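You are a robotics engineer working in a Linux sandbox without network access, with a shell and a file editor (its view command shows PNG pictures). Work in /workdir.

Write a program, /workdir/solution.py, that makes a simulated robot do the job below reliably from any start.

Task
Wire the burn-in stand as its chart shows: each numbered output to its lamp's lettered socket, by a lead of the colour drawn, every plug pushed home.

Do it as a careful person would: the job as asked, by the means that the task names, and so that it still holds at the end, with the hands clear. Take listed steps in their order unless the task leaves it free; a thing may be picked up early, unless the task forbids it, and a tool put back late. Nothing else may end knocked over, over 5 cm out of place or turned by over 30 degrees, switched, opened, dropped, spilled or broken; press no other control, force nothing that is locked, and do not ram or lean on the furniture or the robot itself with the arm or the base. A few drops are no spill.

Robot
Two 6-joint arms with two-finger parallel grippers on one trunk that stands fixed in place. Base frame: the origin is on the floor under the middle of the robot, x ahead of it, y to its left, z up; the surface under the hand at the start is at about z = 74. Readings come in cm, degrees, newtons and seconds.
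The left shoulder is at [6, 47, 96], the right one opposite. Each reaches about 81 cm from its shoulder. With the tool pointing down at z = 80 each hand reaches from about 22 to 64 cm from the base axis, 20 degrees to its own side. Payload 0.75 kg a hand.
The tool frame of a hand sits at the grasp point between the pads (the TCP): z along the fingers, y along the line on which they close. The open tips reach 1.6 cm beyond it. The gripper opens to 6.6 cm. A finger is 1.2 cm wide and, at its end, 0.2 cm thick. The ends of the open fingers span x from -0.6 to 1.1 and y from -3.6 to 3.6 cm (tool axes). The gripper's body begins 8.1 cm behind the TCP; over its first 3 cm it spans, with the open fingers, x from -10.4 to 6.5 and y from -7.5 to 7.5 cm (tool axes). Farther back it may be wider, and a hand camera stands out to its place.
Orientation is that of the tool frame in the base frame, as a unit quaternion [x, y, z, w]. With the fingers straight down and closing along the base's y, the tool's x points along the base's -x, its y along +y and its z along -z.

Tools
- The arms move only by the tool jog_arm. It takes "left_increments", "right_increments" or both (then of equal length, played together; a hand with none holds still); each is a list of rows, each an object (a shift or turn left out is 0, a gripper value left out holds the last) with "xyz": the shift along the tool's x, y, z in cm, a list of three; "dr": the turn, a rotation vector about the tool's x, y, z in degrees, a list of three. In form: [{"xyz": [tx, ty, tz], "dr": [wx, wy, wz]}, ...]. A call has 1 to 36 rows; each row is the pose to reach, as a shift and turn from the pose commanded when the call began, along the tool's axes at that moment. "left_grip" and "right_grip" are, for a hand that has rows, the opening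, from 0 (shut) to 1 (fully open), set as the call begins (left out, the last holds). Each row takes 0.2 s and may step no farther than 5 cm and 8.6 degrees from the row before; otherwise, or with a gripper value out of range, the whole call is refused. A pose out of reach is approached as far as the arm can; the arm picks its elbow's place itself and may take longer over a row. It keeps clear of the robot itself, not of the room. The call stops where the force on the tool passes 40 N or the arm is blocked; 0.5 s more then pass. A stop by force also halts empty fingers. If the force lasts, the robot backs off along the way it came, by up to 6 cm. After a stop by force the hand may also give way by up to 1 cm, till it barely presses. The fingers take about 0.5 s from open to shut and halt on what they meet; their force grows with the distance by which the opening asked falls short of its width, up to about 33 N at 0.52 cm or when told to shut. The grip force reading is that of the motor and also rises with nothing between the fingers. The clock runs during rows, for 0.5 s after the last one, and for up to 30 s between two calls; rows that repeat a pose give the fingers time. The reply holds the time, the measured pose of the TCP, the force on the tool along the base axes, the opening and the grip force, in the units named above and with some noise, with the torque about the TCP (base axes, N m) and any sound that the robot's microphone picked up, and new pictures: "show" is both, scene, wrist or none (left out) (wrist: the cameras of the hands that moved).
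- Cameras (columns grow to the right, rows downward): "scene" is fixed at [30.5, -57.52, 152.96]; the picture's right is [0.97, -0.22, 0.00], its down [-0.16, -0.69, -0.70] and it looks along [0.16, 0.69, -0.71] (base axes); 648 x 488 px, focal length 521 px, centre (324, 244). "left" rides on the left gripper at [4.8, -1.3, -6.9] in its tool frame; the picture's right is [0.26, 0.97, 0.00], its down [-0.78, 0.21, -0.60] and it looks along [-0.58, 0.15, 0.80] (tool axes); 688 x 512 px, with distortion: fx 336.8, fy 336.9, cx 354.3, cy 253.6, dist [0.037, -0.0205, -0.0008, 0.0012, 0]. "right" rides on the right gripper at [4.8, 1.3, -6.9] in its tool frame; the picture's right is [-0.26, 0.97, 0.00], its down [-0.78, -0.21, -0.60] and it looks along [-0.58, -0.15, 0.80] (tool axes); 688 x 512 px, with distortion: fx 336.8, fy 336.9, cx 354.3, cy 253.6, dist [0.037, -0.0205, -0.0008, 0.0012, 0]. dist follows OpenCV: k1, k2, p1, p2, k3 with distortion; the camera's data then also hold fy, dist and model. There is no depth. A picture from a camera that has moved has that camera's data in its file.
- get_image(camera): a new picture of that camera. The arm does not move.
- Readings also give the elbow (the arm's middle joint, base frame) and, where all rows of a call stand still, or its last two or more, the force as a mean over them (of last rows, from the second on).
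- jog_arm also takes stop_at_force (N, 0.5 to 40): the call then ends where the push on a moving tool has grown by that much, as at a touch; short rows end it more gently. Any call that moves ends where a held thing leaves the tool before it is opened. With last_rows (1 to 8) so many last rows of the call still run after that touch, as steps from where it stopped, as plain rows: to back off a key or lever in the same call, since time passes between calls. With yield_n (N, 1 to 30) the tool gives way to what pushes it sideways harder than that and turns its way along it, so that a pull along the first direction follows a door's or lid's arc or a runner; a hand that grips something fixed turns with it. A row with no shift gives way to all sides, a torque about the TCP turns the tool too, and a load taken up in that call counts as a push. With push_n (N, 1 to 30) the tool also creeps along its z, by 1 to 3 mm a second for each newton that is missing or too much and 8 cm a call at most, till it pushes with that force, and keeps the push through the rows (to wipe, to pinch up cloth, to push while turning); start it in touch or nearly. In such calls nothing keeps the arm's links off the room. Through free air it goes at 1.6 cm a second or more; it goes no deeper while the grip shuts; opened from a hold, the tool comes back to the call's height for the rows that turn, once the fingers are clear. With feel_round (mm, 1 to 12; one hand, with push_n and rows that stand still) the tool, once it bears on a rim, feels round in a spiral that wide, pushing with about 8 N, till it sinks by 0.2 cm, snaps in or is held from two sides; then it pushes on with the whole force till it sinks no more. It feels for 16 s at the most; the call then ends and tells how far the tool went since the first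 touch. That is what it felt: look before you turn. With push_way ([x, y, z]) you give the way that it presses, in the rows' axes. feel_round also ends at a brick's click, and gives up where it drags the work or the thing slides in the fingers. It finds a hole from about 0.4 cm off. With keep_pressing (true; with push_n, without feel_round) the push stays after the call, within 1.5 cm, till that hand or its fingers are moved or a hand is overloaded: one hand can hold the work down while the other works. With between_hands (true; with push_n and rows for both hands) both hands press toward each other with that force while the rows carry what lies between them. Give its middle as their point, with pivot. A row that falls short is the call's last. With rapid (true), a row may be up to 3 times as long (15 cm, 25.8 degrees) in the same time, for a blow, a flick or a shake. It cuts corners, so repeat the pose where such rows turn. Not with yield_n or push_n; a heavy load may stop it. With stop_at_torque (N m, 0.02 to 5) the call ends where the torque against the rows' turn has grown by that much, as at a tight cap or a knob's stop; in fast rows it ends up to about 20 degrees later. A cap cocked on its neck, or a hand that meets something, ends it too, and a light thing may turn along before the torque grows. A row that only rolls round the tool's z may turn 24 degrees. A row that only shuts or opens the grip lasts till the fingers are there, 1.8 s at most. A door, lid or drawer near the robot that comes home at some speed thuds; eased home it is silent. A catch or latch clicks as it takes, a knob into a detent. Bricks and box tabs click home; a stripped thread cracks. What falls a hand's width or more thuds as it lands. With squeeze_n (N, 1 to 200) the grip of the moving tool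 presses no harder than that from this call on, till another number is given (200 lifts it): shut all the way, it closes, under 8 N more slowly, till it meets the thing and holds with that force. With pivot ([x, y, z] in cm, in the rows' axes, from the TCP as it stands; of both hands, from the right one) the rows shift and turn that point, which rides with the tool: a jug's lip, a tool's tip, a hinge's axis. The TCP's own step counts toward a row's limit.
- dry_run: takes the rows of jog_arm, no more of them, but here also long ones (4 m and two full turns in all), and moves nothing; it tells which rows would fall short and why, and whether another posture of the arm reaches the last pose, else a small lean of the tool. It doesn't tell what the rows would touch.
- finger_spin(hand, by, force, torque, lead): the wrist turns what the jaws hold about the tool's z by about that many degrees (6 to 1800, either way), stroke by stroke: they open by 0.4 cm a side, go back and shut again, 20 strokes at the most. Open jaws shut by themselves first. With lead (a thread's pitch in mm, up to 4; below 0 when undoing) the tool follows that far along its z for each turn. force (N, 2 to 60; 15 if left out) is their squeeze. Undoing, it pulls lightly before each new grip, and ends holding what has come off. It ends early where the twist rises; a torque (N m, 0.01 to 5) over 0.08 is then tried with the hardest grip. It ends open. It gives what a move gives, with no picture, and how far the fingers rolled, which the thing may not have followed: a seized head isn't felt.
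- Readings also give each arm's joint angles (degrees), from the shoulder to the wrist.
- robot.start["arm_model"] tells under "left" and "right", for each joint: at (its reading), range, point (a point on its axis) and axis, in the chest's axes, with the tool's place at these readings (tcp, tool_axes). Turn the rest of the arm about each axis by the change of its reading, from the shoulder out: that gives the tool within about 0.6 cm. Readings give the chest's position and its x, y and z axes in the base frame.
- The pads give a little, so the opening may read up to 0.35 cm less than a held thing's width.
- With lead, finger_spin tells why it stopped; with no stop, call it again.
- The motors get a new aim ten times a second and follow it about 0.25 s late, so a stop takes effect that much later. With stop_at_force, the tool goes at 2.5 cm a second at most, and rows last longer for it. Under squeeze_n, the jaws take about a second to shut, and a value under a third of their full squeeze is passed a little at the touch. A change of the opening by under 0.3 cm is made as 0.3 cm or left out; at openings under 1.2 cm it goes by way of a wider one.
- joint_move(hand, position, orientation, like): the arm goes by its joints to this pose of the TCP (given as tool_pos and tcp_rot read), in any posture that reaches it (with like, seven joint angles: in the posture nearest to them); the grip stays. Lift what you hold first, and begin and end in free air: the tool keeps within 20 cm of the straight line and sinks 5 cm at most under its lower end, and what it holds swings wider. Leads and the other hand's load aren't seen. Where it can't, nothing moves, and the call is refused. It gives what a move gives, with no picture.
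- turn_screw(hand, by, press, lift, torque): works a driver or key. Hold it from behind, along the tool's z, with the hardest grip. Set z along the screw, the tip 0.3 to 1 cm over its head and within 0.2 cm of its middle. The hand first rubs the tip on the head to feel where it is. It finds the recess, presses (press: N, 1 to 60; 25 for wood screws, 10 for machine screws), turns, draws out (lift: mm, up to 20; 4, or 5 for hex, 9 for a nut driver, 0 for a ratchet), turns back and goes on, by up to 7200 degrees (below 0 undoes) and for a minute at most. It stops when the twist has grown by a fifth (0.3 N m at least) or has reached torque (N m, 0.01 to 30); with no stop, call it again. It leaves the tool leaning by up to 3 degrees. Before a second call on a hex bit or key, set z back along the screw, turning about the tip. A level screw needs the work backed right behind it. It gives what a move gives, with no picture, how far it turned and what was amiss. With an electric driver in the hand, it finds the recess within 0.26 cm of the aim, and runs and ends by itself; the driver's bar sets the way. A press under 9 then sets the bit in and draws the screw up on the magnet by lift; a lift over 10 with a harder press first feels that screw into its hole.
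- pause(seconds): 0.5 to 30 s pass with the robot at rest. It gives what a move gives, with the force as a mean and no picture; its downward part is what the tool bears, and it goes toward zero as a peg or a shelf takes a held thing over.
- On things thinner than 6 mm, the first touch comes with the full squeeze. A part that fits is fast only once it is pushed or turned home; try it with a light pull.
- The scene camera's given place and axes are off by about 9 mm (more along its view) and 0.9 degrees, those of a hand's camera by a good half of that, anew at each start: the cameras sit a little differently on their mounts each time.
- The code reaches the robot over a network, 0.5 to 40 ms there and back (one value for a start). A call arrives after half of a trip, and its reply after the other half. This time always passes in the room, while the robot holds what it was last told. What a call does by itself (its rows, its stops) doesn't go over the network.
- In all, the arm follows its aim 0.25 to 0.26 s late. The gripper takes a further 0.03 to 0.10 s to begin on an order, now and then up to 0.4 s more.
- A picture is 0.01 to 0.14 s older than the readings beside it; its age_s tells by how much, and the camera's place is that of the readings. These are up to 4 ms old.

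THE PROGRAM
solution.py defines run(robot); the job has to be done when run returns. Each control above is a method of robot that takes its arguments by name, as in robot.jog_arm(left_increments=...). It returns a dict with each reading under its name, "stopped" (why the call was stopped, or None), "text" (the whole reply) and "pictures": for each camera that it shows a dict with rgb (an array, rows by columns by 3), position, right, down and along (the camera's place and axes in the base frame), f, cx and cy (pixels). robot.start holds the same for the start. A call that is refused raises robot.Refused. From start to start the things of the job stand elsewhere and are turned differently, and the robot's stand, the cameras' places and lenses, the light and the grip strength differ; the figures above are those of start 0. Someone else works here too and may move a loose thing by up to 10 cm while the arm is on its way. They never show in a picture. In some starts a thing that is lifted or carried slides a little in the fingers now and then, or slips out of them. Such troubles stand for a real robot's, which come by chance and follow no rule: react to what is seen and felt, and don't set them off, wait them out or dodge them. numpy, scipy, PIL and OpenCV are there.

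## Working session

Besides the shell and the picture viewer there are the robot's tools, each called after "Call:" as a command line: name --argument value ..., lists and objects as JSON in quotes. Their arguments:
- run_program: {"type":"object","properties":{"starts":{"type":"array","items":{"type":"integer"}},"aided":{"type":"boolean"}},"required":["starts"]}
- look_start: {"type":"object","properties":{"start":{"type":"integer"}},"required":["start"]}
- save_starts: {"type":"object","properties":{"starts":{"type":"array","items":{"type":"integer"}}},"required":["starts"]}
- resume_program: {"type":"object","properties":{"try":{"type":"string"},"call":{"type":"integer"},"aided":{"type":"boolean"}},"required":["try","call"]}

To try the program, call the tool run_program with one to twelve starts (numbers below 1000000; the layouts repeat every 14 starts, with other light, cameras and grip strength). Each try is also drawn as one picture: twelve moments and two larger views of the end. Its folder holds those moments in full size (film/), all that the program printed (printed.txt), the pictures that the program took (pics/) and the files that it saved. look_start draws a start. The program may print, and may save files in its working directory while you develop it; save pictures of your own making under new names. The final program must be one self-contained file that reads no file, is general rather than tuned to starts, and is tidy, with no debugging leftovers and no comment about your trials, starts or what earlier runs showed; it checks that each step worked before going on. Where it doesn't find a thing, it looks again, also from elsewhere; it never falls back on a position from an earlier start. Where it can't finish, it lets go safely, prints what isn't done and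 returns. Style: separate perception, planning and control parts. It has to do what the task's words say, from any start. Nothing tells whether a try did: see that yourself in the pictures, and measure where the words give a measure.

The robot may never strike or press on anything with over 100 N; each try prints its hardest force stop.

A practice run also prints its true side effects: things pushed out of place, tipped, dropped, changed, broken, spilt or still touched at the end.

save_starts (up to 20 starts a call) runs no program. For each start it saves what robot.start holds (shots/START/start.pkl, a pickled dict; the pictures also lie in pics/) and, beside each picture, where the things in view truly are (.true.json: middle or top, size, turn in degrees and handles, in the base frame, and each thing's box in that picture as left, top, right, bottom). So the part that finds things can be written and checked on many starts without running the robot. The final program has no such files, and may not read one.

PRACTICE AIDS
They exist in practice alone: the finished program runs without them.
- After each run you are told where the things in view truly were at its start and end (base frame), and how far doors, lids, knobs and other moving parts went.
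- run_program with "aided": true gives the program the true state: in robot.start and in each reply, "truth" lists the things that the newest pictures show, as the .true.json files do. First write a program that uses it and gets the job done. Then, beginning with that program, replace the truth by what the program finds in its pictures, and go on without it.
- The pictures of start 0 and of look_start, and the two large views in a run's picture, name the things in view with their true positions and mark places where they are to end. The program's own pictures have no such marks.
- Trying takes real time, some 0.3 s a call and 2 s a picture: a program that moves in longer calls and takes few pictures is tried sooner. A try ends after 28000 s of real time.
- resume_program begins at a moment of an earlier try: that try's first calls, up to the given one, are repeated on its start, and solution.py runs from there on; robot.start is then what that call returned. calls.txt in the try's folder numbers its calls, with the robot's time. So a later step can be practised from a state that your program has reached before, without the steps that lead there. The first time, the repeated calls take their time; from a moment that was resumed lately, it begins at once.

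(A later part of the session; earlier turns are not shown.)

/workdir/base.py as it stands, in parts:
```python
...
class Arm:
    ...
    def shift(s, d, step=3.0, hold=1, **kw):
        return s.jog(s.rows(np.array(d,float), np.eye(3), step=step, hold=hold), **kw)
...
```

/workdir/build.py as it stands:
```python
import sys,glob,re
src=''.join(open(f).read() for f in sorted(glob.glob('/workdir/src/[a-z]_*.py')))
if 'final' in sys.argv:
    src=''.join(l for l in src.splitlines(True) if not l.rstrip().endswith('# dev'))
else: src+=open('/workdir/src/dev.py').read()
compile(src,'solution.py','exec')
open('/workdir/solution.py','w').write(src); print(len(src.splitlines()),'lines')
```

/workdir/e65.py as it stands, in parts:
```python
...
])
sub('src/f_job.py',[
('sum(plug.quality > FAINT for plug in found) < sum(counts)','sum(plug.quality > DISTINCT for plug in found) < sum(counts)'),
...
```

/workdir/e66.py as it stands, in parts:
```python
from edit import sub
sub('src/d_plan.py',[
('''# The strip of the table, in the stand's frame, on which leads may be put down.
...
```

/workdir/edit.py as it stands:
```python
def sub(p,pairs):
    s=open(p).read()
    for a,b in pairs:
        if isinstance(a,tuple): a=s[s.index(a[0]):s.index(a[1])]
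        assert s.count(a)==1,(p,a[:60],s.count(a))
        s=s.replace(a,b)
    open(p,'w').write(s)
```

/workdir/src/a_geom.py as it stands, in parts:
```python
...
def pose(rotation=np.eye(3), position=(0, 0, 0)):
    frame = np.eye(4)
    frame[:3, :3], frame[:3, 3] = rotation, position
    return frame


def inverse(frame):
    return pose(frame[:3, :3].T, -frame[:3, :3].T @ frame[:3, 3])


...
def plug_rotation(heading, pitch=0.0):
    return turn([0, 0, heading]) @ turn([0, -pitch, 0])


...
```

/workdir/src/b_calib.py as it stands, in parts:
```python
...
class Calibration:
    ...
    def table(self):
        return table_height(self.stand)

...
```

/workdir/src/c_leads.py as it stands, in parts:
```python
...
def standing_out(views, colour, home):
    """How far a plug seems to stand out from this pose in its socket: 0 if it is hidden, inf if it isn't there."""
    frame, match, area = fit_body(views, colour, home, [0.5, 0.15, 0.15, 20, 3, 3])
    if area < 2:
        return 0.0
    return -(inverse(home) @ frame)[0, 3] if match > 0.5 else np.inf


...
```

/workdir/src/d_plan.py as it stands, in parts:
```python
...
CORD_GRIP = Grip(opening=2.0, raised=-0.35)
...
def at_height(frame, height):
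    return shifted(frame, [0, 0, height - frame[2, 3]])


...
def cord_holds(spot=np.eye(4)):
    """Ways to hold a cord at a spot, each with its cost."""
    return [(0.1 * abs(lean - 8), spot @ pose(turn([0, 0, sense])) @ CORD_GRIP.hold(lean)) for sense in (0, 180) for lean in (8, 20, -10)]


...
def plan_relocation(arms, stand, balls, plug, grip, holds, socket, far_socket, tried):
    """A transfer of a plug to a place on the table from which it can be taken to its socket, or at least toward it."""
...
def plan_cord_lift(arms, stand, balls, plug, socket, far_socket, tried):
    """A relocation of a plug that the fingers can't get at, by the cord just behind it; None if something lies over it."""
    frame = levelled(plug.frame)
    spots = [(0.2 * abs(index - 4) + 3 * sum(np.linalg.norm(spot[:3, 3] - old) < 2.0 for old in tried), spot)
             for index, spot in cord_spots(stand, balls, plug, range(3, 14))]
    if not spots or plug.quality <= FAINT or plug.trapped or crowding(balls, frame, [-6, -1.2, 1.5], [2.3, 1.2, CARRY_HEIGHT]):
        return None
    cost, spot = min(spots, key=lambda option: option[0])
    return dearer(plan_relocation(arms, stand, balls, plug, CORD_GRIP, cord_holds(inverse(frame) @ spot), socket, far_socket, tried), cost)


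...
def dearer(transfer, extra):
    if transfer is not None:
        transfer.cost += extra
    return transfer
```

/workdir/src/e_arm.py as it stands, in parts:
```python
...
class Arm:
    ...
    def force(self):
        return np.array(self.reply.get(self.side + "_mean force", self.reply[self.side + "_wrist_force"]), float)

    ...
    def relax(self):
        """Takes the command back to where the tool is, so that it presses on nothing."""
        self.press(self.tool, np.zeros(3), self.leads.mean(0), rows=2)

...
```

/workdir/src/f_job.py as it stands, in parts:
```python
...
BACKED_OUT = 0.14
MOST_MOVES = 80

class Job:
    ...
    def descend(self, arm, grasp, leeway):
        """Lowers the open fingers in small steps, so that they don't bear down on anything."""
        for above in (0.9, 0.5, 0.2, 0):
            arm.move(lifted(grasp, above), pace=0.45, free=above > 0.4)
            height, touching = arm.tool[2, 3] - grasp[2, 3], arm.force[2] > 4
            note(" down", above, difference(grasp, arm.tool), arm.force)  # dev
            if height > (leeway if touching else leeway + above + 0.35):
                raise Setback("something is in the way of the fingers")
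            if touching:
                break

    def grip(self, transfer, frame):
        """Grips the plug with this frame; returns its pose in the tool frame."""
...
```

```bash
cd /workdir && cat src/e_arm.py; sed -n 1,30p src/a_geom.py; grep -n "class Plug" -A48 src/c_leads.py
```

```text
# ---------------------------------------------------------------- control

class Setback(Exception):
    """A step did not work out; the job looks again and goes on from what it sees."""


class Arm:
    """One arm, commanded by true poses: it makes up for joint offsets, friction and give."""

    # How far the command of a joint is ahead of its reading as it turns backward and forward.
    USUAL_LEADS = np.array([[-0.3, -1.6, -0.85, -0.4, -0.2, -0.3], [0.3, -0.4, 0.05, 0.3, 0.2, 0.3]])
    LEAD_RANGE = np.array([0.3, 0.8, 0.5, 0.6, 0.4, 0.5])
    # Newton metres for each degree that a joint gives.
    STIFFNESS = np.array([1.6, 4.6, 4.0, 1.3, 3.0, 1.0])
    MOST_SHOULDER_TORQUE = 10.0

    def __init__(self, robot, side, calibration):
        self.robot, self.side, self.calibration = robot, side, calibration
        chest = pose(position=np.round(robot.start["chest position"], 1))
        self.chain = Chain(robot.start["arm_model"][side], chest)
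        self.leads = self.USUAL_LEADS.copy()
        self.take(robot.start)
        self.command = self.read_angles.copy()
        self.in_step = False

    def take(self, reply):
        """Reads the arm's state, refining the coarse joint readings by the finer pose reading."""
        self.reply = reply
        coarse = np.array(reply[self.side + "_joint angles"], float)[self.chain.used]
        tool, jacobian = self.chain.jacobian(coarse)
        weights = np.r_[[1 / 0.01] * 3, [1 / 0.05] * 3]
        system = np.vstack([jacobian * weights[:, None], np.eye(6) / 0.04])
        error = np.r_[difference(read_tool(reply, self.side), tool) * weights, np.zeros(6)]
        self.read_angles = coarse + np.linalg.lstsq(system, error, rcond=None)[0]

    @property
    def angles(self):
        return self.read_angles + self.calibration.offsets(self.side)

    @property
    def tool(self):
        return self.tool_at(self.angles)

    @property
    def lead(self):
        return self.command - self.read_angles

    @property
    def opening(self):
        return self.reply[self.side + "_width"]

    @property
    def force(self):
        return np.array(self.reply.get(self.side + "_mean force", self.reply[self.side + "_wrist_force"]), float)

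    @property
    def heard(self):
        return str(self.reply.get("heard") or "")

    def tool_at(self, angles):
        return self.chain.forward(angles)[0] @ self.calibration.finger_shift(self.side)

    def solve(self, tool, seed):
        return self.chain.solve(tool @ inverse(self.calibration.finger_shift(self.side)), seed)

    def reach(self, tool, seed):
        angles = self.solve(tool, seed)
        if angles is None:
            raise Setback("a pose is out of reach")
        return angles

    def posture(self, tool):
        return self.chain.posture(tool @ inverse(self.calibration.finger_shift(self.side)))

    def jump(self, posture):
        """Goes to a posture by the joints. The goal is absolute, so the robot's command is known afterwards."""
        command = posture - self.calibration.offsets(self.side) + self.USUAL_LEADS.mean(0)
        tool, like = self.chain.forward(command)[0], np.zeros(7)
        like[self.chain.used] = command
        try:
            self.take(self.robot.joint_move(hand=self.side, position=tool[:3, 3].tolist(), like=like.tolist(),
                                            orientation=Rotation.from_matrix(tool[:3, :3]).as_quat().tolist()))
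        except self.robot.Refused as refusal:
            raise Setback(f"a move was refused: {refusal}") from refusal
        self.command, self.in_step = command, True
        self.check()

    def send(self, commands, opening=None, **options):
        """Plays joint commands, given as the motors read them, as the rows of one call."""
        origin = inverse(self.chain.forward(self.command)[0])
        steps = [origin @ self.chain.forward(command)[0] for command in commands]
        options[self.side + "_increments"] = [{"xyz": step[:3, 3].tolist(), "dr": rotvec(step).tolist()} for step in steps]
        if opening is not None:
            options[self.side + "_grip"] = float(np.clip(opening / FULL_OPENING, 0, 1))
        try:
            self.take(self.robot.jog_arm(**options))
        except self.robot.Refused as refusal:
            raise Setback(f"a move was refused: {refusal}") from refusal
        self.command = np.array(commands[-1])
        self.check()

    def check(self):
        """Raises a setback if the arm is not following its command."""
        if self.reply["stopped"] or "out of reach" in self.reply["text"] or np.abs(self.lead).max() > 12:
            self.command, self.in_step = self.read_angles.copy(), False
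            raise Setback("the arm was stopped on its way")

    def play(self, commands, hold=1, **options):
        """Sends commands in calls and rows of lawful length."""
        rows, previous = [], self.command
        for command in list(commands) + [commands[-1]] * hold:
            step = difference(self.chain.forward(command)[0], self.chain.forward(previous)[0])
            count = int(max(np.linalg.norm(step[:3]) / 4.2, np.linalg.norm(step[3:]) / 7.5, np.abs(command - previous).max() / 10)) + 1
            rows += [previous + (command - previous) * (n + 1) / count for n in range(count)]
            previous = command
        for first in range(0, len(rows), 36):
            last = first + 36 >= len(rows)
            self.send(rows[first:first + 36], **{name: value for name, value in options.items() if last or name != "show"})

    def follow(self, path, free=True, **options):
        """Goes through postures, leading each joint in the way that it turns. A free move teaches the leads."""
        joints, offsets = np.arange(6), self.calibration.offsets(self.side)
        commands, previous, way = [], self.angles, np.zeros(6)
        for angles in path:
            turning = np.abs(angles - previous) > 0.04
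            way, previous = np.where(turning, np.sign(angles - previous), way), np.where(turning, angles, previous)
            rest = np.clip(self.lead, *self.leads)
            commands.append(angles - offsets + np.where(way == 0, rest, self.leads[(way > 0).astype(int), joints]))
        self.play(commands, **options)
        if free:
            for joint in np.flatnonzero(way):
                self.leads[int(way[joint] > 0), joint] = self.lead[joint]
            self.leads = np.sort(np.clip(self.leads, self.USUAL_LEADS - self.LEAD_RANGE, self.USUAL_LEADS + self.LEAD_RANGE), 0)

    def move(self, *targets, pace=2.5, **options):
        """Takes the tool straight from pose to pose, easing in at the end."""
        start, path = self.tool, [self.angles]
        for target in targets:
            step = difference(target, start)
            count = int(np.ceil(max(np.linalg.norm(step[:3]) / pace, np.linalg.norm(step[3:]) / (3 * pace), 1)))
            easing = [0.35, 0.1, 0] if target is targets[-1] else [0]
            for share in np.r_[np.arange(1, count), count - np.array(easing)] / count:
                path.append(self.reach(moved(start, step * share), path[-1]))
            start = target
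        self.follow(path[1:], **options)

    def swing(self, goal, **options):
        """Goes to a posture through free air: the wrist's joints turn evenly while the fingertips go straight."""
        if not self.in_step or self.angles[4] < 3:
            upright = self.posture(pose(hand_rotation(0, 5), self.tool[:3, 3]))
            self.jump(goal if upright is None else upright)
        start, origin = self.angles, self.tool[:3, 3]
        shift = self.tool_at(goal)[:3, 3] - origin
        count = int(max(np.linalg.norm(shift) / 3.5, np.abs(goal - start).max() / 8)) + 1
        path = []
        for share in np.r_[np.arange(1, count), count - np.array([0.35, 0.1])] / count:
            angles = start + share * (goal - start)
            for _ in range(4):
                tool, jacobian = self.chain.jacobian(angles)
                miss, lever = origin + share * shift - tool[:3, 3], jacobian[:3, :3]
                angles[:3] += np.linalg.solve(lever.T @ lever + 0.003 * np.eye(3), lever.T @ miss)
                angles[2] = max(angles[2], 20)
            path.append(angles)
        self.follow(path + [goal], **options)

    def press(self, tool, force, lead, rows=4, **options):
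        """Aims at a pose and bears on it with a force, by bending each joint as far as that force needs.

        What would bend the soft first joint too far is made up for by a force sideways.
        """
        goal = self.reach(tool, self.angles)
        levers = np.degrees(self.chain.jacobian(goal)[1][:3]).T / 100
        torque = levers @ force
        torque += levers[:, 1] / levers[0, 1] * (np.clip(torque[0], -self.MOST_SHOULDER_TORQUE, self.MOST_SHOULDER_TORQUE) - torque[0])
        command = goal - self.calibration.offsets(self.side) + lead + torque / self.STIFFNESS
        self.play([self.command + (command - self.command) * (n + 1) / rows for n in range(rows)], hold=2, **options)

    def nudge(self, tool):
        """Adds to the command what the tool still lacks of a pose, as against a steady pull."""
        self.play([self.command + self.reach(tool, self.angles) - self.angles])

    def relax(self):
        """Takes the command back to where the tool is, so that it presses on nothing."""
        self.press(self.tool, np.zeros(3), self.leads.mean(0), rows=2)

    def stay(self, rows=1, **options):
        self.send([self.command] * rows, **options)

    def view(self):
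        """The newest picture of this hand's camera."""
        view = HandView(self.reply, self.side, self.chain)
        self.calibration.aim(view)
        return view
"""Wires the burn-in stand as its chart shows.

Units are cm, degrees and newtons; poses are 4 x 4 matrices in the base frame.
The file has five parts: geometry, perception, planning, control and the job.
"""
import itertools
from collections import Counter
from contextlib import suppress
from copy import copy
from functools import cached_property

import cv2
import numpy as np
from scipy import ndimage
from scipy.optimize import least_squares, linear_sum_assignment
from scipy.spatial.transform import Rotation

SIDES = {"left": 1, "right": -1}

# The stand, in its own frame: x into the sockets, y to the left, z up, origin amid the outputs.
COLUMNS = 8
COLUMN_PITCH = 9.0
ROW_STEP = np.array([6.0, 0.0, 5.8])
OUTPUT_HEIGHT = 3.0
SOCKET_BORE = 0.7
STAND_HALF_WIDTH = 38.5
FACE_ABOVE_SOCKET = 3.2
# Steps of the stand's side profile: from this x on, it is this high.
STAND_PROFILE = ((0.0, 2.8), (6.0, 9.0), (9.8, 17.0), (20.0, 45.0))

45:class Plug:
46-    """A plug as it was seen; the cord runs from it to its mate.
47-
48-    A seated plug has a socket and a line of the chart. It is proud if it has backed out a little,
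49-    and proven if its cord has once been traced beyond doubt to the line's other socket.
50-    """
51-
52-    def __init__(self, colour, frame, quality=1.0, socket=None, line=None):
53-        self.colour, self.frame, self.quality, self.socket, self.line = colour, frame, quality, socket, line
54-        self.mate, self.cord, self.doubt = None, None, np.inf
55-        self.covered, self.trapped, self.proud, self.proven = 0, False, False, False
56-
57-    @property
58-    def centre(self):
59-        return self.frame[:3, 3]
60-
61-    @property
62-    def heading(self):
63-        return heading_of(self.frame[:3, 0])
64-
65-    @property
66-    def tail(self):
67-        return apply(self.frame, [BOOT_END, 0, 0])
68-
69-
70-def cone(near, far):
71-    """Rim points of a cone along a plug's axis, between two pairs of x and radius."""
72-    angles = np.radians(np.arange(0, 360, 30))
73-    return np.array([(x, radius * np.cos(a), radius * np.sin(a)) for x, radius in (near, far) for a in angles])
74-
75-
76-BODY_CORE = np.array(list(itertools.product((-1, 1), repeat=3))) * (BODY_HALF - BODY_BEVEL)
77-BODY_CORNERS = np.sign(BODY_CORE) * BODY_HALF
78-BOOT = cone((-BODY_HALF[0], 0.45), (BOOT_END, 0.31))
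79-CORD_START = cone((BOOT_END, 0.33), (BOOT_END - 1.5, 0.6))
80-
81-
82-def outline_distance(view, frame, shape, pixels):
83-    """Signed distance of pixels from the outline of a convex shape, in cm at the shape."""
84-    outline = view.project(apply(frame, shape))
85-    if np.isnan(outline).any():
86-        return np.full(len(pixels), 9.0)
87-    outline = outline[cv2.convexHull(outline.astype(np.float32), returnPoints=False).ravel()]
88-    edges = np.roll(outline, -1, 0) - outline
89-    ways = unit(edges)
90-    normals = ways[:, ::-1] * [1, -1]
91-    beyond = pixels @ normals.T - (outline * normals).sum(1)
92-    along = pixels @ ways.T - (outline * ways).sum(1)
93-    past = along - np.clip(along, 0, (edges * ways).sum(1))
```

```bash
cd /workdir && cat > e68.py <<'EOF'
from edit import sub
sub('src/c_leads.py',[(
'''    return -(inverse(home) @ frame)[0, 3] if match > 0.5 else np.inf
''',
'''    shift = (inverse(home) @ frame)[:3, 3]
    return -shift[0] if match > 0.5 and np.linalg.norm(shift[1:]) < 0.9 else np.inf
''')])
sub('src/f_job.py',[(
'''            if touching:
                break

    def grip(''',
'''            if arm.force[2] > 8:
                arm.relax()
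            if touching:
                break

    def grip('''),
('MOST_MOVES = 80','MOST_MOVES = 64')])
sub('src/d_plan.py',[(
'''    return dearer(plan_relocation(arms, stand, balls, plug, CORD_GRIP, cord_holds(inverse(frame) @ spot), socket, far_socket, tried), cost)
''',
'''    # The plug is reckoned as level and a little lower than the spot, so that the fingertips end above the table.
    carried = copy(plug)
    carried.frame = at_height(pose(plug_rotation(plug.heading), plug.centre), spot[2, 3] - 0.4)
    holds = cord_holds(inverse(carried.frame) @ spot)
    return dearer(plan_relocation(arms, stand, balls, carried, CORD_GRIP, holds, socket, far_socket, tried), cost)
''')])
EOF
python3 e68.py && python3 build.py && cat an58.py && time python3 an58.py 017_start22 017_start31 019_start48 2>&1 | tail -30; sed -n 436,560p src/d_plan.py
```

```text
2180 lines
exec(open("an55.py").read().rsplit("if __name__",1)[0])
for run in sys.argv[1:]:
    J=cheap(run); R=kept(run,'survey'); out=[]
    for rec in R[::max(1,len(R)//9)]:
        P=plugs_of(J,rec); t=time.process_time(); pl=plan_next(J.arms.values(),J.stand,J.chart,P,J.history)
        out.append(f"{rec[0]}:{pl and (type(pl[0]).__name__[:3],pl[0].socket,'C'*(pl[0].grip is CORD_GRIP))}:{time.process_time()-t:.0f}s".replace(' ','').replace("'",''))
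    print(run,*out,flush=True)
017_start22 38:(Tra,(0,1),):0s 200:(Tra,(0,6),):0s 343:(Tra,(1,7),):0s 450:(Tra,None,):1s 548:(Tra,(1,5),):0s 647:(Tra,None,):1s 748:(Tra,(1,2),):0s 849:(Tra,(1,1),):0s 955:(Tra,(1,6),):1s 1055:(Tra,(0,7),):0s 1216:None:0s
017_start31 38:(Tra,(0,1),):0s 360:(Tra,(1,6),):0s 601:(Tra,None,C):0s 828:(Tra,(0,3),):1s 1062:(Tra,None,C):0s 1267:(Tra,None,C):0s 1462:(Tra,None,C):3s 1655:(Tow,None,C):1s 1851:(Tra,None,C):0s 2080:None:0s
019_start48 38:(Tra,(0,1),):0s 223:(Tra,(1,4),):0s 357:(Tra,(1,7),):0s 501:(Tow,None,C):0s 599:(Tra,(1,3),):0s 730:(Tra,None,):1s 829:(Tra,(0,3),):0s 962:(Tra,(0,0),):0s 1079:None:0s 1173:None:0s
            cost = risk + 0.12 * distance + 0.015 * abs(bearing - 180) + sum(exposure_cost(balls, stand, lying) for lying in frames)
            options.append((cost, risk, frame, pose(frame[:3, :3], goal)))
    for _, risk, frame, goal in sorted(options, key=lambda option: option[0])[:80]:
        tow = easiest([Tow(stand, frame, arm, CORD_GRIP, hold, [goal], cost) for cost, hold in cord_holds() for arm in arms])
        if tow is not None and tow.cost < 2.5:
            tow.cost = 1.5 * risk
            return tow
    return None


def line_sockets(line):
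    return (0, line[0]), (1, line[1])


def assign_leads(stand, lines, leads):
    """Pairs lines of the chart with leads of their colour, so that the leads travel little."""
    pairs = []
    for colour in range(len(COLOURS)):
        own_lines, own_leads = [line for line in lines if line[2] == colour], [lead for lead in leads if lead.colour == colour]
        if own_lines and own_leads:
            wanted = [sum(seated_pose(stand, socket)[1, 3] for socket in line_sockets(line)) for line in own_lines]
            found = [lead.centre[1] + lead.mate.centre[1] for lead in own_leads]
            pairs += [(own_lines[i], own_leads[j]) for i, j in zip(*linear_sum_assignment(np.subtract.outer(wanted, found) ** 2))]
    return pairs


def order_cost(stand, line, lead, lines, leads):
    """How much it would hinder the rest to wire this line now: leads on top go first, and so does all that its cord would cover."""
    low, high = sorted(line[:2])
    cost = 3.0 * min(lead.covered + lead.mate.covered, 2) + 2.0 * sum(low < output < high for output, _, _ in lines) + 0.3 * low
    cost -= 4.0 * (lead.trapped or lead.mate.trapped)
    for other in leads:
        if other is not lead:
            x, y, _ = apply(inverse(stand), [other.centre, other.mate.centre]).T
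            cost += 3.0 * ((x > -13) & (y > socket_point(0, high)[1] - 2.5) & (y < socket_point(0, low)[1] + 2.5)).any()
    return cost


def first_choices(stand, line, lead):
    """Either plug of a loose lead may go first, to the socket on its own side, but not across its mate; with the costs."""
    sockets = sorted(line_sockets(line), key=lambda socket: socket[1])
    plugs = sorted((lead, lead.mate), key=lambda plug: -plug.centre[1])
    beyond = [side * (plug.mate.centre[1] - seated_pose(stand, socket)[1, 3]) for side, plug, socket in zip((1, -1), plugs, sockets)]
    lamp_first = (line[0] - line[1]) ** 2
    return [(socket[0] * lamp_first + np.clip(1.5 * (far + 3), 0, 12), plug, socket) for far, plug, socket in zip(beyond, plugs, sockets)]


def is_blocked(stand, plugs, plug, socket):
    """Whether a plug that does not belong there sits in this socket, or holds this plug's lead fast in another one."""
    strays = [other for other in plugs if other is not plug and other.socket is None and socket_at(stand, other.frame)]
    return any(stray is plug.mate or socket_at(stand, stray.frame) == socket for stray in strays)


def choices(stand, chart, plugs):
    """What could be done next: the cost, the line of the chart, the plug and its socket. A lead that is begun goes first."""
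    taken = {plug.socket for plug in plugs}
    paired = [plug for plug in plugs if plug.mate is not None]
    found = []
    for plug in paired:
        if plug.socket is not None and plug.mate.socket is None:
            alone = all(other.doubt < SURE for other in plugs if other.colour == plug.colour and other not in (plug, plug.mate))
            cost = -10 + (0 if alone else np.clip(plug.doubt - SURE, 0, 20))
            found += [(cost, plug.line, plug.mate, socket) for socket in line_sockets(plug.line) if socket not in taken]
    lines = [line for line in chart if taken.isdisjoint(line_sockets(line))]
    leads = [plug for plug in paired if plug.socket is None and plug.mate.socket is None and plug.centre[1] > plug.mate.centre[1]]
    for line, lead in assign_leads(stand, lines, leads):
        line_cost = order_cost(stand, line, lead, lines, leads) + np.clip(lead.doubt - SURE, 0, 6)
        found += [(line_cost + cost, line, plug, socket) for cost, plug, socket in first_choices(stand, line, lead)]
    found = [(cost + 30 * is_blocked(stand, plugs, plug, socket), line, plug, socket) for cost, line, plug, socket in found]
    return found + [(40, plug.line, plug, plug.socket) for plug in paired if plug.proud]


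def plan_move(arms, stand, plugs, line, plug, socket, history):
    """The next move that brings a plug to its socket or nearer to that, or None."""
    tried, detours, far_socket = history.tried_spots, history.detours[line], line_sockets(line)[1 - socket[0]]
    balls, lying = obstacles(plugs, plug), socket_at(stand, plug.frame) is None
    costs = grip_costs(np.vstack([balls, stand_balls(stand)]) if lying else balls, plug, socket, history)
    move = plan_insertion(arms, stand, levelled(plug.frame), costs, socket, descent_shift(balls, stand, socket))
    if plug.mate.socket is None:
        move = dearer(move, drag_cost(balls, stand, plug, seated_pose(stand, socket, STAND_OFF / 2)))
    grip = min(costs, key=costs.get)
    if not isinstance(move, Push) and (move is None or move.cost > costs[grip] + 3.5 + detours):
        relocation = plan_relocation(arms, stand, balls, plug, grip, plug_holds(grip), socket, far_socket, tried)
        move = cheaper(move, dearer(relocation, costs[grip] + 3 + detours))
    if not lying:
        return move
    if move is not None and plug.mate.socket is None and plug.covered + plug.mate.covered:
        move = hoisted(move, balls, far_socket)
    hindered = costs[grip] > HINDERED or plug.quality <= FAINT
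    touching = np.linalg.norm(plug.centre - plug.mate.centre) < 2.6
    risk, tow_cost = max(12 * hindered, 8 * plug.trapped, 6 * plug.mate.trapped), 5 + 1.5 * detours
    move = dearer(move, risk)
    if hindered:
        move = cheaper(move, dearer(plan_cord_lift(arms, stand, balls, plug, socket, far_socket, tried), 5 - 4 * touching + detours))
    if move is None or (risk > 0 and tow_cost < move.cost):
        end = plug.mate if plug.mate.trapped and not (hindered or plug.trapped) else plug
        move = cheaper(move, dearer(plan_tow(arms, stand, balls, end, tried), tow_cost))
    return move


def plan_next(arms, stand, chart, plugs, history):
    """The best move, with its line of the chart and its plug; None if there is none."""
    for plug in plugs:
        if plug.socket is not None and plug.mate is not None and plug.mate.socket is None and history.setbacks[plug.line] >= TANGLED:
            move = plan_unplugging(arms, stand, plugs, plug, history)
            if move is not None:
                return move, plug.line, plug
    best = None
    options = [(cost + history.delays[line], line, plug, socket) for cost, line, plug, socket in choices(stand, chart, plugs)]
    for cost, line, plug, socket in sorted(options, key=lambda option: option[0]):
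        if best is not None and best[0] < cost + 0.3:
            break
        move = plan_move(arms, stand, plugs, line, plug, socket, history)
        note(" option", line, plug.centre, round(plug.heading), socket, "cost", round(cost, 1), move and (type(move).__name__, move.socket, round(move.cost, 1)))  # dev
        if move is not None and (best is None or cost + move.cost < best[0]):
            best = cost + move.cost, move, line, plug
    return best and best[1:]


def cheaper(*transfers):
    return min((transfer for transfer in transfers if transfer is not None), key=lambda transfer: transfer.cost, default=None)


def dearer(transfer, extra):
    if transfer is not None:
real	0m14.831s
user	0m14.679s
sys	0m0.133s
```

```bash
cd /workdir && python3 build.py final && python3 -c "import solution" && grep -n "dev\|note(\|keep(\|4400\|open(\|print(" solution.py; sed -n 28,229p src/a_geom.py
```

```text
2122 lines
2111:            print("Not done: the stand and its chart could not be made out, so nothing is wired.")
2115:                print(f"Not done: the {COLOURS[colour]} lead from output {output + 1} to socket {'ABCDEFGH'[lamp]}.")
# Steps of the stand's side profile: from this x on, it is this high.
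STAND_PROFILE = ((0.0, 2.8), (6.0, 9.0), (9.8, 17.0), (20.0, 45.0))

# The chart: a point amid its lower part, its backward tilt, and where its lines start, bend and end.
CHART_ORIGIN = np.array([21.3, 0.0, 22.0])
CHART_TILT = 20.0
CHART_PITCH = 6.72
CHART_HEIGHTS = (2.4, 3.5, 10.7, 11.9)

# A plug, in its own frame: origin amid the square body, x toward the pin, z up.
COLOURS = ("red", "yellow")
BODY_HALF = np.array([1.3, 0.65, 0.65])
BODY_BEVEL = 0.2
PIN_TIP = 2.3
BOOT_END = -2.3
CORD_LENGTH = 29.6
CORD_RADIUS = 0.22

# Corners of a finger's end in the tool frame, y counted from the inner face.
FINGER_CORNERS = np.array([[0.92, -0.03, 1.6], [-0.13, -0.03, 1.6]])
FINGER_EDGE = np.array([[-0.13, 0, 1.6], [-3.3, 0, -5]])
FULL_OPENING = 6.6
# What the opening reads on a plug that is gripped by its faces, and by its edges.
GRIPPED_WIDTH = 1.19
EDGEWISE_WIDTH = 1.66
# Outermost points of the rest of the hand, mirrored in y: finger roots, camera, rail and bracket.
HAND_POINTS = np.array([(x, side * y, z) for side in (-1, 1) for x, y, z in (
    (-3.3, 3, -5), (3, 3, -5), (5.7, 2.4, -7), (6.6, 2.4, -8.1), (-4, 7.5, -8.1), (3, 7.5, -8.1), (-11, 3, -9.5), (-12, 3, -11.8))])


# ---------------------------------------------------------------- geometry

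def unit(v):
    v = np.asarray(v, float)
    return v / np.linalg.norm(v, axis=-1, keepdims=True)


def turn(rotvec):
    """Rotation matrix of a rotation vector in degrees."""
    return cv2.Rodrigues(np.radians(np.asarray(rotvec, float)))[0]


def rotvec(matrix):
    return Rotation.from_matrix(matrix[:3, :3]).as_rotvec(degrees=True)


def pose(rotation=np.eye(3), position=(0, 0, 0)):
    frame = np.eye(4)
    frame[:3, :3], frame[:3, 3] = rotation, position
    return frame


def inverse(frame):
    return pose(frame[:3, :3].T, -frame[:3, :3].T @ frame[:3, 3])


def apply(frame, points):
    return np.asarray(points, float) @ frame[:3, :3].T + frame[:3, 3]


def shifted(frame, shift):
    return pose(frame[:3, :3], frame[:3, 3] + shift)


def lifted(tool, height):
    """A tool's pose, raised in the plane between its fingers."""
    return shifted(tool, height * (np.array([0, 0, 1]) - tool[2, 1] * tool[:3, 1]))


def difference(target, frame):
    """Shift and turn (base axes) that take frame to target."""
    return np.r_[target[:3, 3] - frame[:3, 3], rotvec(target[:3, :3] @ frame[:3, :3].T)]


def moved(frame, step):
    return pose(turn(step[3:]) @ frame[:3, :3], frame[:3, 3] + step[:3])


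def orthonormal(matrix):
    u, _, vt = np.linalg.svd(matrix)
    return u @ vt


def wrap(angle):
    return (angle + 180.0) % 360.0 - 180.0


def heading_of(direction):
    return np.degrees(np.arctan2(direction[1], direction[0]))


def hand_rotation(heading, lean):
    """Fingers down, then leaned forward by lean and turned to the heading."""
    return turn([0, 0, heading]) @ turn([0, -lean, 0]) @ np.diag([-1.0, 1.0, -1.0])


def plug_rotation(heading, pitch=0.0):
    return turn([0, 0, heading]) @ turn([0, -pitch, 0])


def socket_point(row, column):
    """Mouth of a socket in the stand's frame; row 0 holds the outputs, row 1 the lamps' sockets."""
    return row * ROW_STEP + np.array([0.0, ((COLUMNS - 1) / 2 - column) * COLUMN_PITCH, 0.0])


def table_height(stand):
    return stand[2, 3] - OUTPUT_HEIGHT


class Chain:
    """Forward and inverse kinematics of one arm."""

    def __init__(self, model, chest):
        self.used = [j for j, axis in enumerate(model["axis"]) if np.any(axis)]
        self.at = np.array(model["at"], float)[self.used]
        self.limits = np.array(model["range"], float)[self.used]
        self.axes = unit(np.array(model["axis"])[self.used]) @ chest[:3, :3].T
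        self.points = apply(chest, np.array(model["point"])[self.used])
        self.tool = chest @ pose(orthonormal(np.array(model["tool_axes"]).T), model["tcp"])

    def forward(self, angles):
        """The tool's pose, and each joint's axis and a point on it."""
        rotation, shift = np.eye(3), np.zeros(3)
        axes, points = np.empty((6, 3)), np.empty((6, 3))
        for j in range(6):
            axes[j], points[j] = rotation @ self.axes[j], rotation @ self.points[j] + shift
            rotation = rotation @ turn(self.axes[j] * (angles[j] - self.at[j]))
            shift = points[j] - rotation @ self.points[j]
        return pose(rotation, shift) @ self.tool, axes, points

    def jacobian(self, angles):
        tool, axes, points = self.forward(angles)
        return tool, np.vstack([np.radians(np.cross(axes, tool[:3, 3] - points)).T, axes.T])

    def solve(self, target, seed):
        """Joint angles near seed that reach the target, or None."""
        angles = np.array(seed, float)
        for _ in range(25):
            tool, jacobian = self.jacobian(angles)
            error = difference(target, tool)
            if np.abs(error).max() < 2e-3:
                return angles
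            step = np.linalg.solve(jacobian.T @ jacobian + 1e-6 * np.eye(6), jacobian.T @ error)
            angles += step * min(1.0, 20.0 / np.abs(step).max())
        return None

    def posture(self, target):
        """The posture that reaches the target with the elbow up and the wrist bent forward, or None."""
        wrist = apply(target @ inverse(self.tool), self.points[4])
        if np.linalg.norm(wrist - self.points[1]) > np.linalg.norm(np.diff(self.points[[1, 2, 4]], axis=0), axis=1).sum():
            return None
        for bend in (60, -40):
            angles = self.solve(target, [heading_of(wrist - self.points[0]) * self.axes[0, 2], 20, 80, 0, bend, 0])
            if angles is not None and wrap(angles[4]) < 0:
                angles = self.solve(target, angles * [1, 1, 1, 1, -1, 1] + [0, 0, 0, 180, 0, 180])
            if angles is not None and self.margin(wrap(angles)) > 7:
                return wrap(angles)
        return None

    def margin(self, angles):
        """Degrees left to the nearest joint limit."""
        return min((angles - self.limits[:, 0]).min(), (self.limits[:, 1] - angles).min())


class Camera:
    """One picture with its lens and its pose (x right, y down, z along)."""

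    def __init__(self, picture):
        self.rgb = np.asarray(picture["rgb"])
        self.matrix = np.array([[picture["f"], 0, picture["cx"]],
                                [0, picture.get("fy", picture["f"]), picture["cy"]], [0, 0, 1.0]])
        self.distortion = np.array(picture.get("dist", np.zeros(5)), float)
        axes = np.column_stack([picture["right"], picture["down"], picture["along"]])
        self.read_pose = pose(orthonormal(axes), picture["position"])
        self.pose = self.read_pose

    def pixels(self, local):
        """Pixels of points in the camera's frame; points out of the lens's field give NaN."""
        depth = np.where(local[..., 2] > 0.5, local[..., 2], np.nan)
        x, y = local[..., 0] / depth, local[..., 1] / depth
        k1, k2, p1, p2, k3 = self.distortion
        r2 = x * x + y * y
        gain = np.where(r2 < 2.4, 1 + r2 * (k1 + r2 * (k2 + r2 * k3)), np.nan)
        u = x * gain + 2 * p1 * x * y + p2 * (r2 + 2 * x * x)
        v = y * gain + p1 * (r2 + 2 * y * y) + 2 * p2 * x * y
        return np.stack([u * self.matrix[0, 0] + self.matrix[0, 2],
                         v * self.matrix[1, 1] + self.matrix[1, 2]], -1)

    def project(self, points):
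        return self.pixels(apply(inverse(self.pose), points))

    def local_rays(self, pixels):
        flat = cv2.undistortPoints(np.array(pixels, float).reshape(-1, 1, 2), self.matrix, self.distortion)
        return np.column_stack([flat[:, 0], np.ones(len(flat))])

    def rays(self, pixels):
        return self.local_rays(pixels) @ self.pose[:3, :3].T

    def sample(self, image, points, outside=0):
        """Values of an image of this camera at a grid of points in space."""
        at = np.nan_to_num(self.project(points), nan=-9.0).astype(np.float32)
        return cv2.remap(image, at[..., 0], at[..., 1], cv2.INTER_LINEAR, borderValue=outside)
```

```bash
cd /workdir && grep -v "# dev$" src/b_calib.py
```

```text
# ---------------------------------------------------------------- perception: stand and calibration

NOMINAL_TABLE = 74.0
# Until the stand's ends are known, its rows count as longer.
ANY_COLUMNS = range(-6, COLUMNS + 6)


def find_dots(rgb):
    """Dark round spots on a light ground: rows of column, row and half-length in pixels."""
    grey = rgb.astype(np.float32).mean(2)
    disc = cv2.getStructuringElement(cv2.MORPH_ELLIPSE, (33, 33))
    ground = cv2.morphologyEx(cv2.GaussianBlur(grey, (0, 0), 0.7), cv2.MORPH_CLOSE, disc)
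    dark = (grey < 0.62 * ground) & (ground > 45)
    count, labels, stats, _ = cv2.connectedComponentsWithStats(dark.astype(np.uint8))
    dots = []
    for label in range(1, count):
        x, y, w, h, area = stats[label]
        inside = min(x, y) >= 3 and x + w + 3 <= grey.shape[1] and y + h + 3 <= grey.shape[0]
        if area < 5 or max(w, h) > 40 or not inside:
            continue
        window = np.s_[y - 2:y + h + 2, x - 2:x + w + 2]
        spot = labels[window] == label
        spread = np.linalg.eigvalsh(np.cov(np.nonzero(spot), bias=True) + np.eye(2) / 12)
        if area < 0.95 * 4 * np.pi * np.sqrt(spread.prod()) or spread[1] > 5 * spread[0]:
            continue
        weight = np.clip(0.85 - grey[window] / ground[window], 0, 1) * ndimage.binary_dilation(spot, np.ones((3, 3)))
        row, column = ndimage.center_of_mass(weight)
        dots.append((x - 2 + column, y - 2 + row, 2 * np.sqrt(spread[1])))
    return np.array(dots).reshape(-1, 3)


def match_dots(camera, dots, points, slack):
    """Pairs points with dots, for a camera whose aim may be off by slack degrees.

    Returns the indices of the points, their pixels and the camera pose that fits them, or None.
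    """
    if len(dots) < 3:
        return None
    local = apply(inverse(camera.pose), points)
    expected, seen = unit(local), unit(camera.local_rays(dots[:, :2]))
    bore = 2 * dots[None, :, 2] * local[:, 2:] / camera.matrix[0, 0]
    near = expected @ seen.T > np.cos(np.radians(slack))
    pairs = np.argwhere(near & (np.abs(bore / SOCKET_BORE - 1.1) < 0.4))
    best_score, best = 0.0, []
    for (i, j), (k, m) in itertools.combinations(pairs, 2):
        if i == k or j == m:
            continue
        a, b = expected[[i, k]], seen[[j, m]]
        aim = orthonormal(b.T @ a + np.outer(np.cross(*b), np.cross(*a)))
        if np.linalg.norm(rotvec(aim)) > slack:
            continue
        miss = np.degrees(np.linalg.norm(expected[pairs[:, 0]] @ aim.T - seen[pairs[:, 1]], axis=1))
        chosen = {pairs[n, 0]: n for n in np.argsort(-miss) if miss[n] < 1.5}
        score = sum(2 - miss[n] for n in chosen.values())
        if score > best_score:
            best_score, best = score, [pairs[n] for n in chosen.values()]
    while len(best) >= 3:
        index, pixels = [i for i, _ in best], dots[[j for _, j in best], :2]

        def residuals(step):
            error = camera.pixels(apply(inverse(moved(camera.pose, step)), points[index])) - pixels
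            return np.r_[np.nan_to_num(error.ravel(), nan=99) / 0.08, step[:3] / (0.25 * slack), step[3:] / (0.5 * slack)]

        fit = least_squares(residuals, np.zeros(6), method="lm")
        error = 0.08 * np.linalg.norm(fit.fun[:-6].reshape(-1, 2), axis=1)
        if error.max() < 0.3 and np.abs(fit.fun[-6:]).max() < 2.5:
            return index, pixels, moved(camera.pose, fit.x)
        best.pop(int(error.argmax()))
    return None


def finger_edge(grey, start, end, outward, reach):
    """The straight edge of a dark finger near the line start-end, as a line in homogeneous pixels."""
    normal = unit([start[1] - end[1], end[0] - start[0]])
    normal = normal * np.sign(normal @ outward)
    offsets = np.arange(-reach, reach + 0.1, 0.25)
    along = np.linspace(0.15, 0.85, 24)[:, None] * (end - start) + start
    grid = along[:, None] + offsets[None, :, None] * normal
    profile = ndimage.map_coordinates(grey, [grid[..., 1], grid[..., 0]], order=1, mode="nearest")
    slope = np.clip(ndimage.gaussian_filter1d(profile, 3, axis=1, order=1), 0, None)
    found = along + offsets[slope.argmax(1), None] * normal
    dx, dy, x, y = cv2.fitLine(found.astype(np.float32), cv2.DIST_L1, 0, 0.01, 0.01).ravel()
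    return np.array([-dy, dx, dy * x - dx * y])


def find_finger_corners(cameras, mount, opening):
    """Pixels of the end corners of both open fingers, from pictures with changing backgrounds."""
    grey = np.max([camera.rgb for camera in cameras], 0).astype(np.float32).mean(2)
    camera = cameras[0]
    outlines = []
    for sign in (-1, 1):
        near, far = (FINGER_CORNERS + [0, opening / 2, 0]) * [1, sign, 1]
        outline = np.array([near + [0.8, sign * 1.0, -3.0], near, far, far + [-0.6, 0, -3.0]])
        outlines.append(camera.pixels(apply(inverse(mount), outline)))
    found = []
    for outline in outlines:
        inner = outline.mean(0)
        normals = []
        for a, b in zip(outline, outline[1:]):
            normal = unit([a[1] - b[1], b[0] - a[0]])
            normals.append(normal * np.sign(normal @ (a - inner)))
        spots = np.concatenate([a + np.linspace(0.1, 0.9, 8)[:, None] * (b - a) for a, b in zip(outline, outline[1:])])
        across = np.repeat(normals, 8, axis=0)
        shifts = np.mgrid[-100:101:2, -100:101:2].reshape(2, -1).T
        sides = [ndimage.map_coordinates(grey, np.moveaxis((spots + side * across)[None] + shifts[:, None], -1, 0)[::-1],
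                                         order=1, mode="nearest") for side in (3, -3)]
        outline = outline + shifts[np.mean(np.log(sides[0] + 5) - np.log(sides[1] + 5), 1).argmax()]
        lines = [finger_edge(grey, a, b, normal, 9) for a, b, normal in zip(outline, outline[1:], normals)]
        for first, second in zip(lines, lines[1:]):
            corner = np.cross(first, second)
            found.append(corner[:2] / corner[2])
    return np.array(found)


class Calibration:
    """The stand's place and each arm's joint, camera and finger offsets, fitted to sightings of sockets."""

    ARM_SPREAD = np.r_[1.0, 0.5, 0.5, 3.0, 3.0, 5.0, 0.45, 0.45, 0.8, [0.5] * 3, [0.1] * 3]

    def __init__(self):
        self.place = np.array([0.0, 0.0, NOMINAL_TABLE + OUTPUT_HEIGHT, 0.0])
        self.errors = {side: np.zeros(15) for side in SIDES}
        self.sightings = {side: [] for side in SIDES}
        self.fingers = {}

    @staticmethod
    def stand_pose(place):
        return pose(turn([0, 0, place[3]]), place[:3])

    @property
    def stand(self):
        return self.stand_pose(self.place)

    @property
    def table(self):
        return table_height(self.stand)

    def offsets(self, side):
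        return self.errors[side][:6]

    def finger_shift(self, side):
        """Where the fingers' frame lies in the tool frame of the arm's model."""
        return pose(position=self.errors[side][12:])

    @staticmethod
    def true_poses(errors, axes, points, read_poses):
        """True camera poses for a stack of readings."""
        frames = read_poses @ pose(turn(errors[9:12]), errors[6:9])
        for j in reversed(range(6)):
            joint = np.tile(np.eye(4), (len(frames), 1, 1))
            joint[:, :3, :3] = Rotation.from_rotvec(axes[:, j] * errors[j], degrees=True).as_matrix()
            joint[:, :3, 3] = points[:, j] - np.einsum("nij,nj->ni", joint[:, :3, :3], points[:, j])
            frames = joint @ frames
        return frames

    @staticmethod
    def true_mount(errors, view):
        """The true pose of a hand's camera in the fingers' frame."""
        return shifted(view.read_mount @ pose(turn(errors[9:12]), errors[6:9]), -errors[12:])

    def aim(self, view):
        """Sets the pose of a hand's picture to the best estimate."""
        view.pose = self.true_poses(self.errors[view.side], view.axes[None], view.points[None], view.read_pose[None])[0]

    def search(self, view, slack):
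        """Guesses the stand's place, up to whole columns; True if the picture shows both rows of sockets."""
        self.aim(view)
        lattice = np.array([socket_point(row, column) for row in (0, 1) for column in ANY_COLUMNS])
        guesses = []
        for x, y in itertools.product(np.arange(44.0, 62.0, 3.0), np.arange(0.0, COLUMN_PITCH, 3.0)):
            place = np.r_[x, y, self.place[2:]]
            match = match_dots(view, view.dots, lattice + place[:3], slack)
            if match is not None and len(match[0]) >= 5 and min(np.bincount(np.array(match[0]) // len(ANY_COLUMNS), minlength=2)) >= 2:
                step = difference(match[2], view.pose)
                guesses.append((len(match[0]) - 0.1 * np.linalg.norm(step[:3]), place - np.r_[step[:2], 0, 0]))
        if guesses:
            self.place = max(guesses, key=lambda guess: guess[0])[1]
        return bool(guesses)

    def add(self, view, slack, columns):
        """Takes in the sockets that a picture shows; returns how many."""
        self.aim(view)
        names = np.array([(row, column) for row in (0, 1) for column in columns])
        match = match_dots(view, view.dots, apply(self.stand, [socket_point(*name) for name in names]), slack)
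        if match is None or (slack > 3 and len(match[0]) < 4):
            return 0
        self.sightings[view.side].append((view, names[match[0]], match[1]))
        return len(match[0])

    def match_anew(self, views, columns):
        """Matches all pictures again under the present estimate; returns in how many of them each column shows."""
        self.sightings = {side: [] for side in SIDES}
        for view in views:
            self.add(view, 2.5, columns)
        return Counter(int(column) for side in SIDES for _, names, _ in self.sightings[side] for _, column in names)

    def solve(self):
        data = {}
        for side, sightings in self.sightings.items():
            if sightings:
                views = [view for view, _, _ in sightings]
                data[side] = (np.array([v.axes for v in views]), np.array([v.points for v in views]), np.array([v.read_pose for v in views]),
                              np.concatenate([[n] * len(s[1]) for n, s in enumerate(sightings)]),
                              np.array([socket_point(*name) for s in sightings for name in s[1]]),
                              np.concatenate([s[2] for s in sightings]))
        start = np.concatenate([self.place] + [self.errors[side] for side in SIDES])

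        def residuals(values):
            parts = [(values[:4] - start[:4]) / 5.0]
            for side, errors in zip(SIDES, values[4:].reshape(2, 15)):
                parts.append(errors / self.ARM_SPREAD)
                if side not in self.fingers:
                    continue
                lens, corners, seen = self.fingers[side]
                parts.append((lens.pixels(apply(inverse(self.true_mount(errors, lens)), corners)) - seen).ravel() / 0.8)
                if side in data:
                    axes, points, read_poses, which, sockets, pixels = data[side]
                    frames = self.true_poses(errors, axes, points, read_poses)[which]
                    offsets = apply(self.stand_pose(values[:4]), sockets) - frames[:, :3, 3]
                    parts.append((lens.pixels(np.einsum("nij,ni->nj", frames[:, :3, :3], offsets)) - pixels).ravel() / 0.6)
            return np.nan_to_num(np.concatenate(parts), nan=99.0)

        fit = least_squares(residuals, start, loss="soft_l1", f_scale=2.0, max_nfev=30)
        self.place = fit.x[:4]
        self.errors = dict(zip(SIDES, fit.x[4:].reshape(2, 15)))

    def adopt(self, other, side):
        self.errors[side], self.fingers[side] = other.errors[side], other.fingers[side]

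    def fit(self, views):
        """Fits everything to the pictures of both hands; True if they show the whole stand."""
        for side in SIDES:
            own = calibrate_arm([view for view in views if view.side == side])
            if own is None:
                return False
            self.adopt(own, side)
            if side == "left":
                self.place, self.sightings = own.place, own.sightings
            else:
                columns = round(apply(inverse(self.stand), own.stand[:3, 3])[1] / COLUMN_PITCH)
                self.sightings[side] = [(view, names - [0, columns], pixels) for view, names, pixels in own.sightings[side]]
        self.solve()
        seen = self.match_anew(views, ANY_COLUMNS)
        first = max(ANY_COLUMNS, key=lambda first: sum(seen[first + n] for n in range(COLUMNS)))
        self.place[:3] = apply(self.stand, [0, -first * COLUMN_PITCH, 0])
        seen = self.match_anew(views, range(COLUMNS))
        self.solve()
        for view in views:
            self.aim(view)
        return all(seen[column] for column in range(COLUMNS))


def calibrate_arm(views):
    """The calibration of one arm that explains most of its pictures, or None."""
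    if len(views) < 5:
        return None
    lens, side, unplaced = views[0], views[0].side, Calibration()
    corners = np.concatenate([(FINGER_CORNERS + [0, lens.opening / 2, 0]) * [1, sign, 1] for sign in (-1, 1)])
    for _ in range(2):
        mount = unplaced.true_mount(unplaced.errors[side], lens)
        unplaced.fingers[side] = lens, corners, find_finger_corners(views, mount, lens.opening)
        unplaced.solve()
    best = 0, None
    for slack, seed in itertools.product((12, 20), views):
        own = Calibration()
        own.adopt(unplaced, side)
        if not own.search(seed, slack):
            continue
        for view in sorted(views, key=lambda view: np.linalg.norm(difference(view.read_pose, seed.read_pose) / [1, 1, 1, 2, 2, 2])):
            if own.add(view, slack if len(own.sightings[side]) < 3 else 4, ANY_COLUMNS):
                own.solve()
        count = own.match_anew(views, ANY_COLUMNS).total()
        best = max(best, (count, own), key=lambda option: option[0])
        if len(own.sightings[side]) > 0.75 * len(views):
            break
    return best[1] if best[0] >= 25 else None


class HandView(Camera):
    """A picture of a hand's camera, with the arm's posture when it was taken."""

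    def __init__(self, reply, side, chain):
        super().__init__(reply["pictures"][side])
        self.side = side
        self.opening = reply[side + "_width"]
        _, self.axes, self.points = chain.forward(np.array(reply[side + "_joint angles"])[chain.used])
        self.read_mount = inverse(read_tool(reply, side)) @ self.read_pose
        self.maps = colour_maps(self.rgb)

    @cached_property
    def dots(self):
        return find_dots(self.rgb)


def read_tool(reply, side):
    return pose(Rotation.from_quat(reply[side + "_tcp_rot"]).as_matrix(), reply[side + "_tool_pos"])
```

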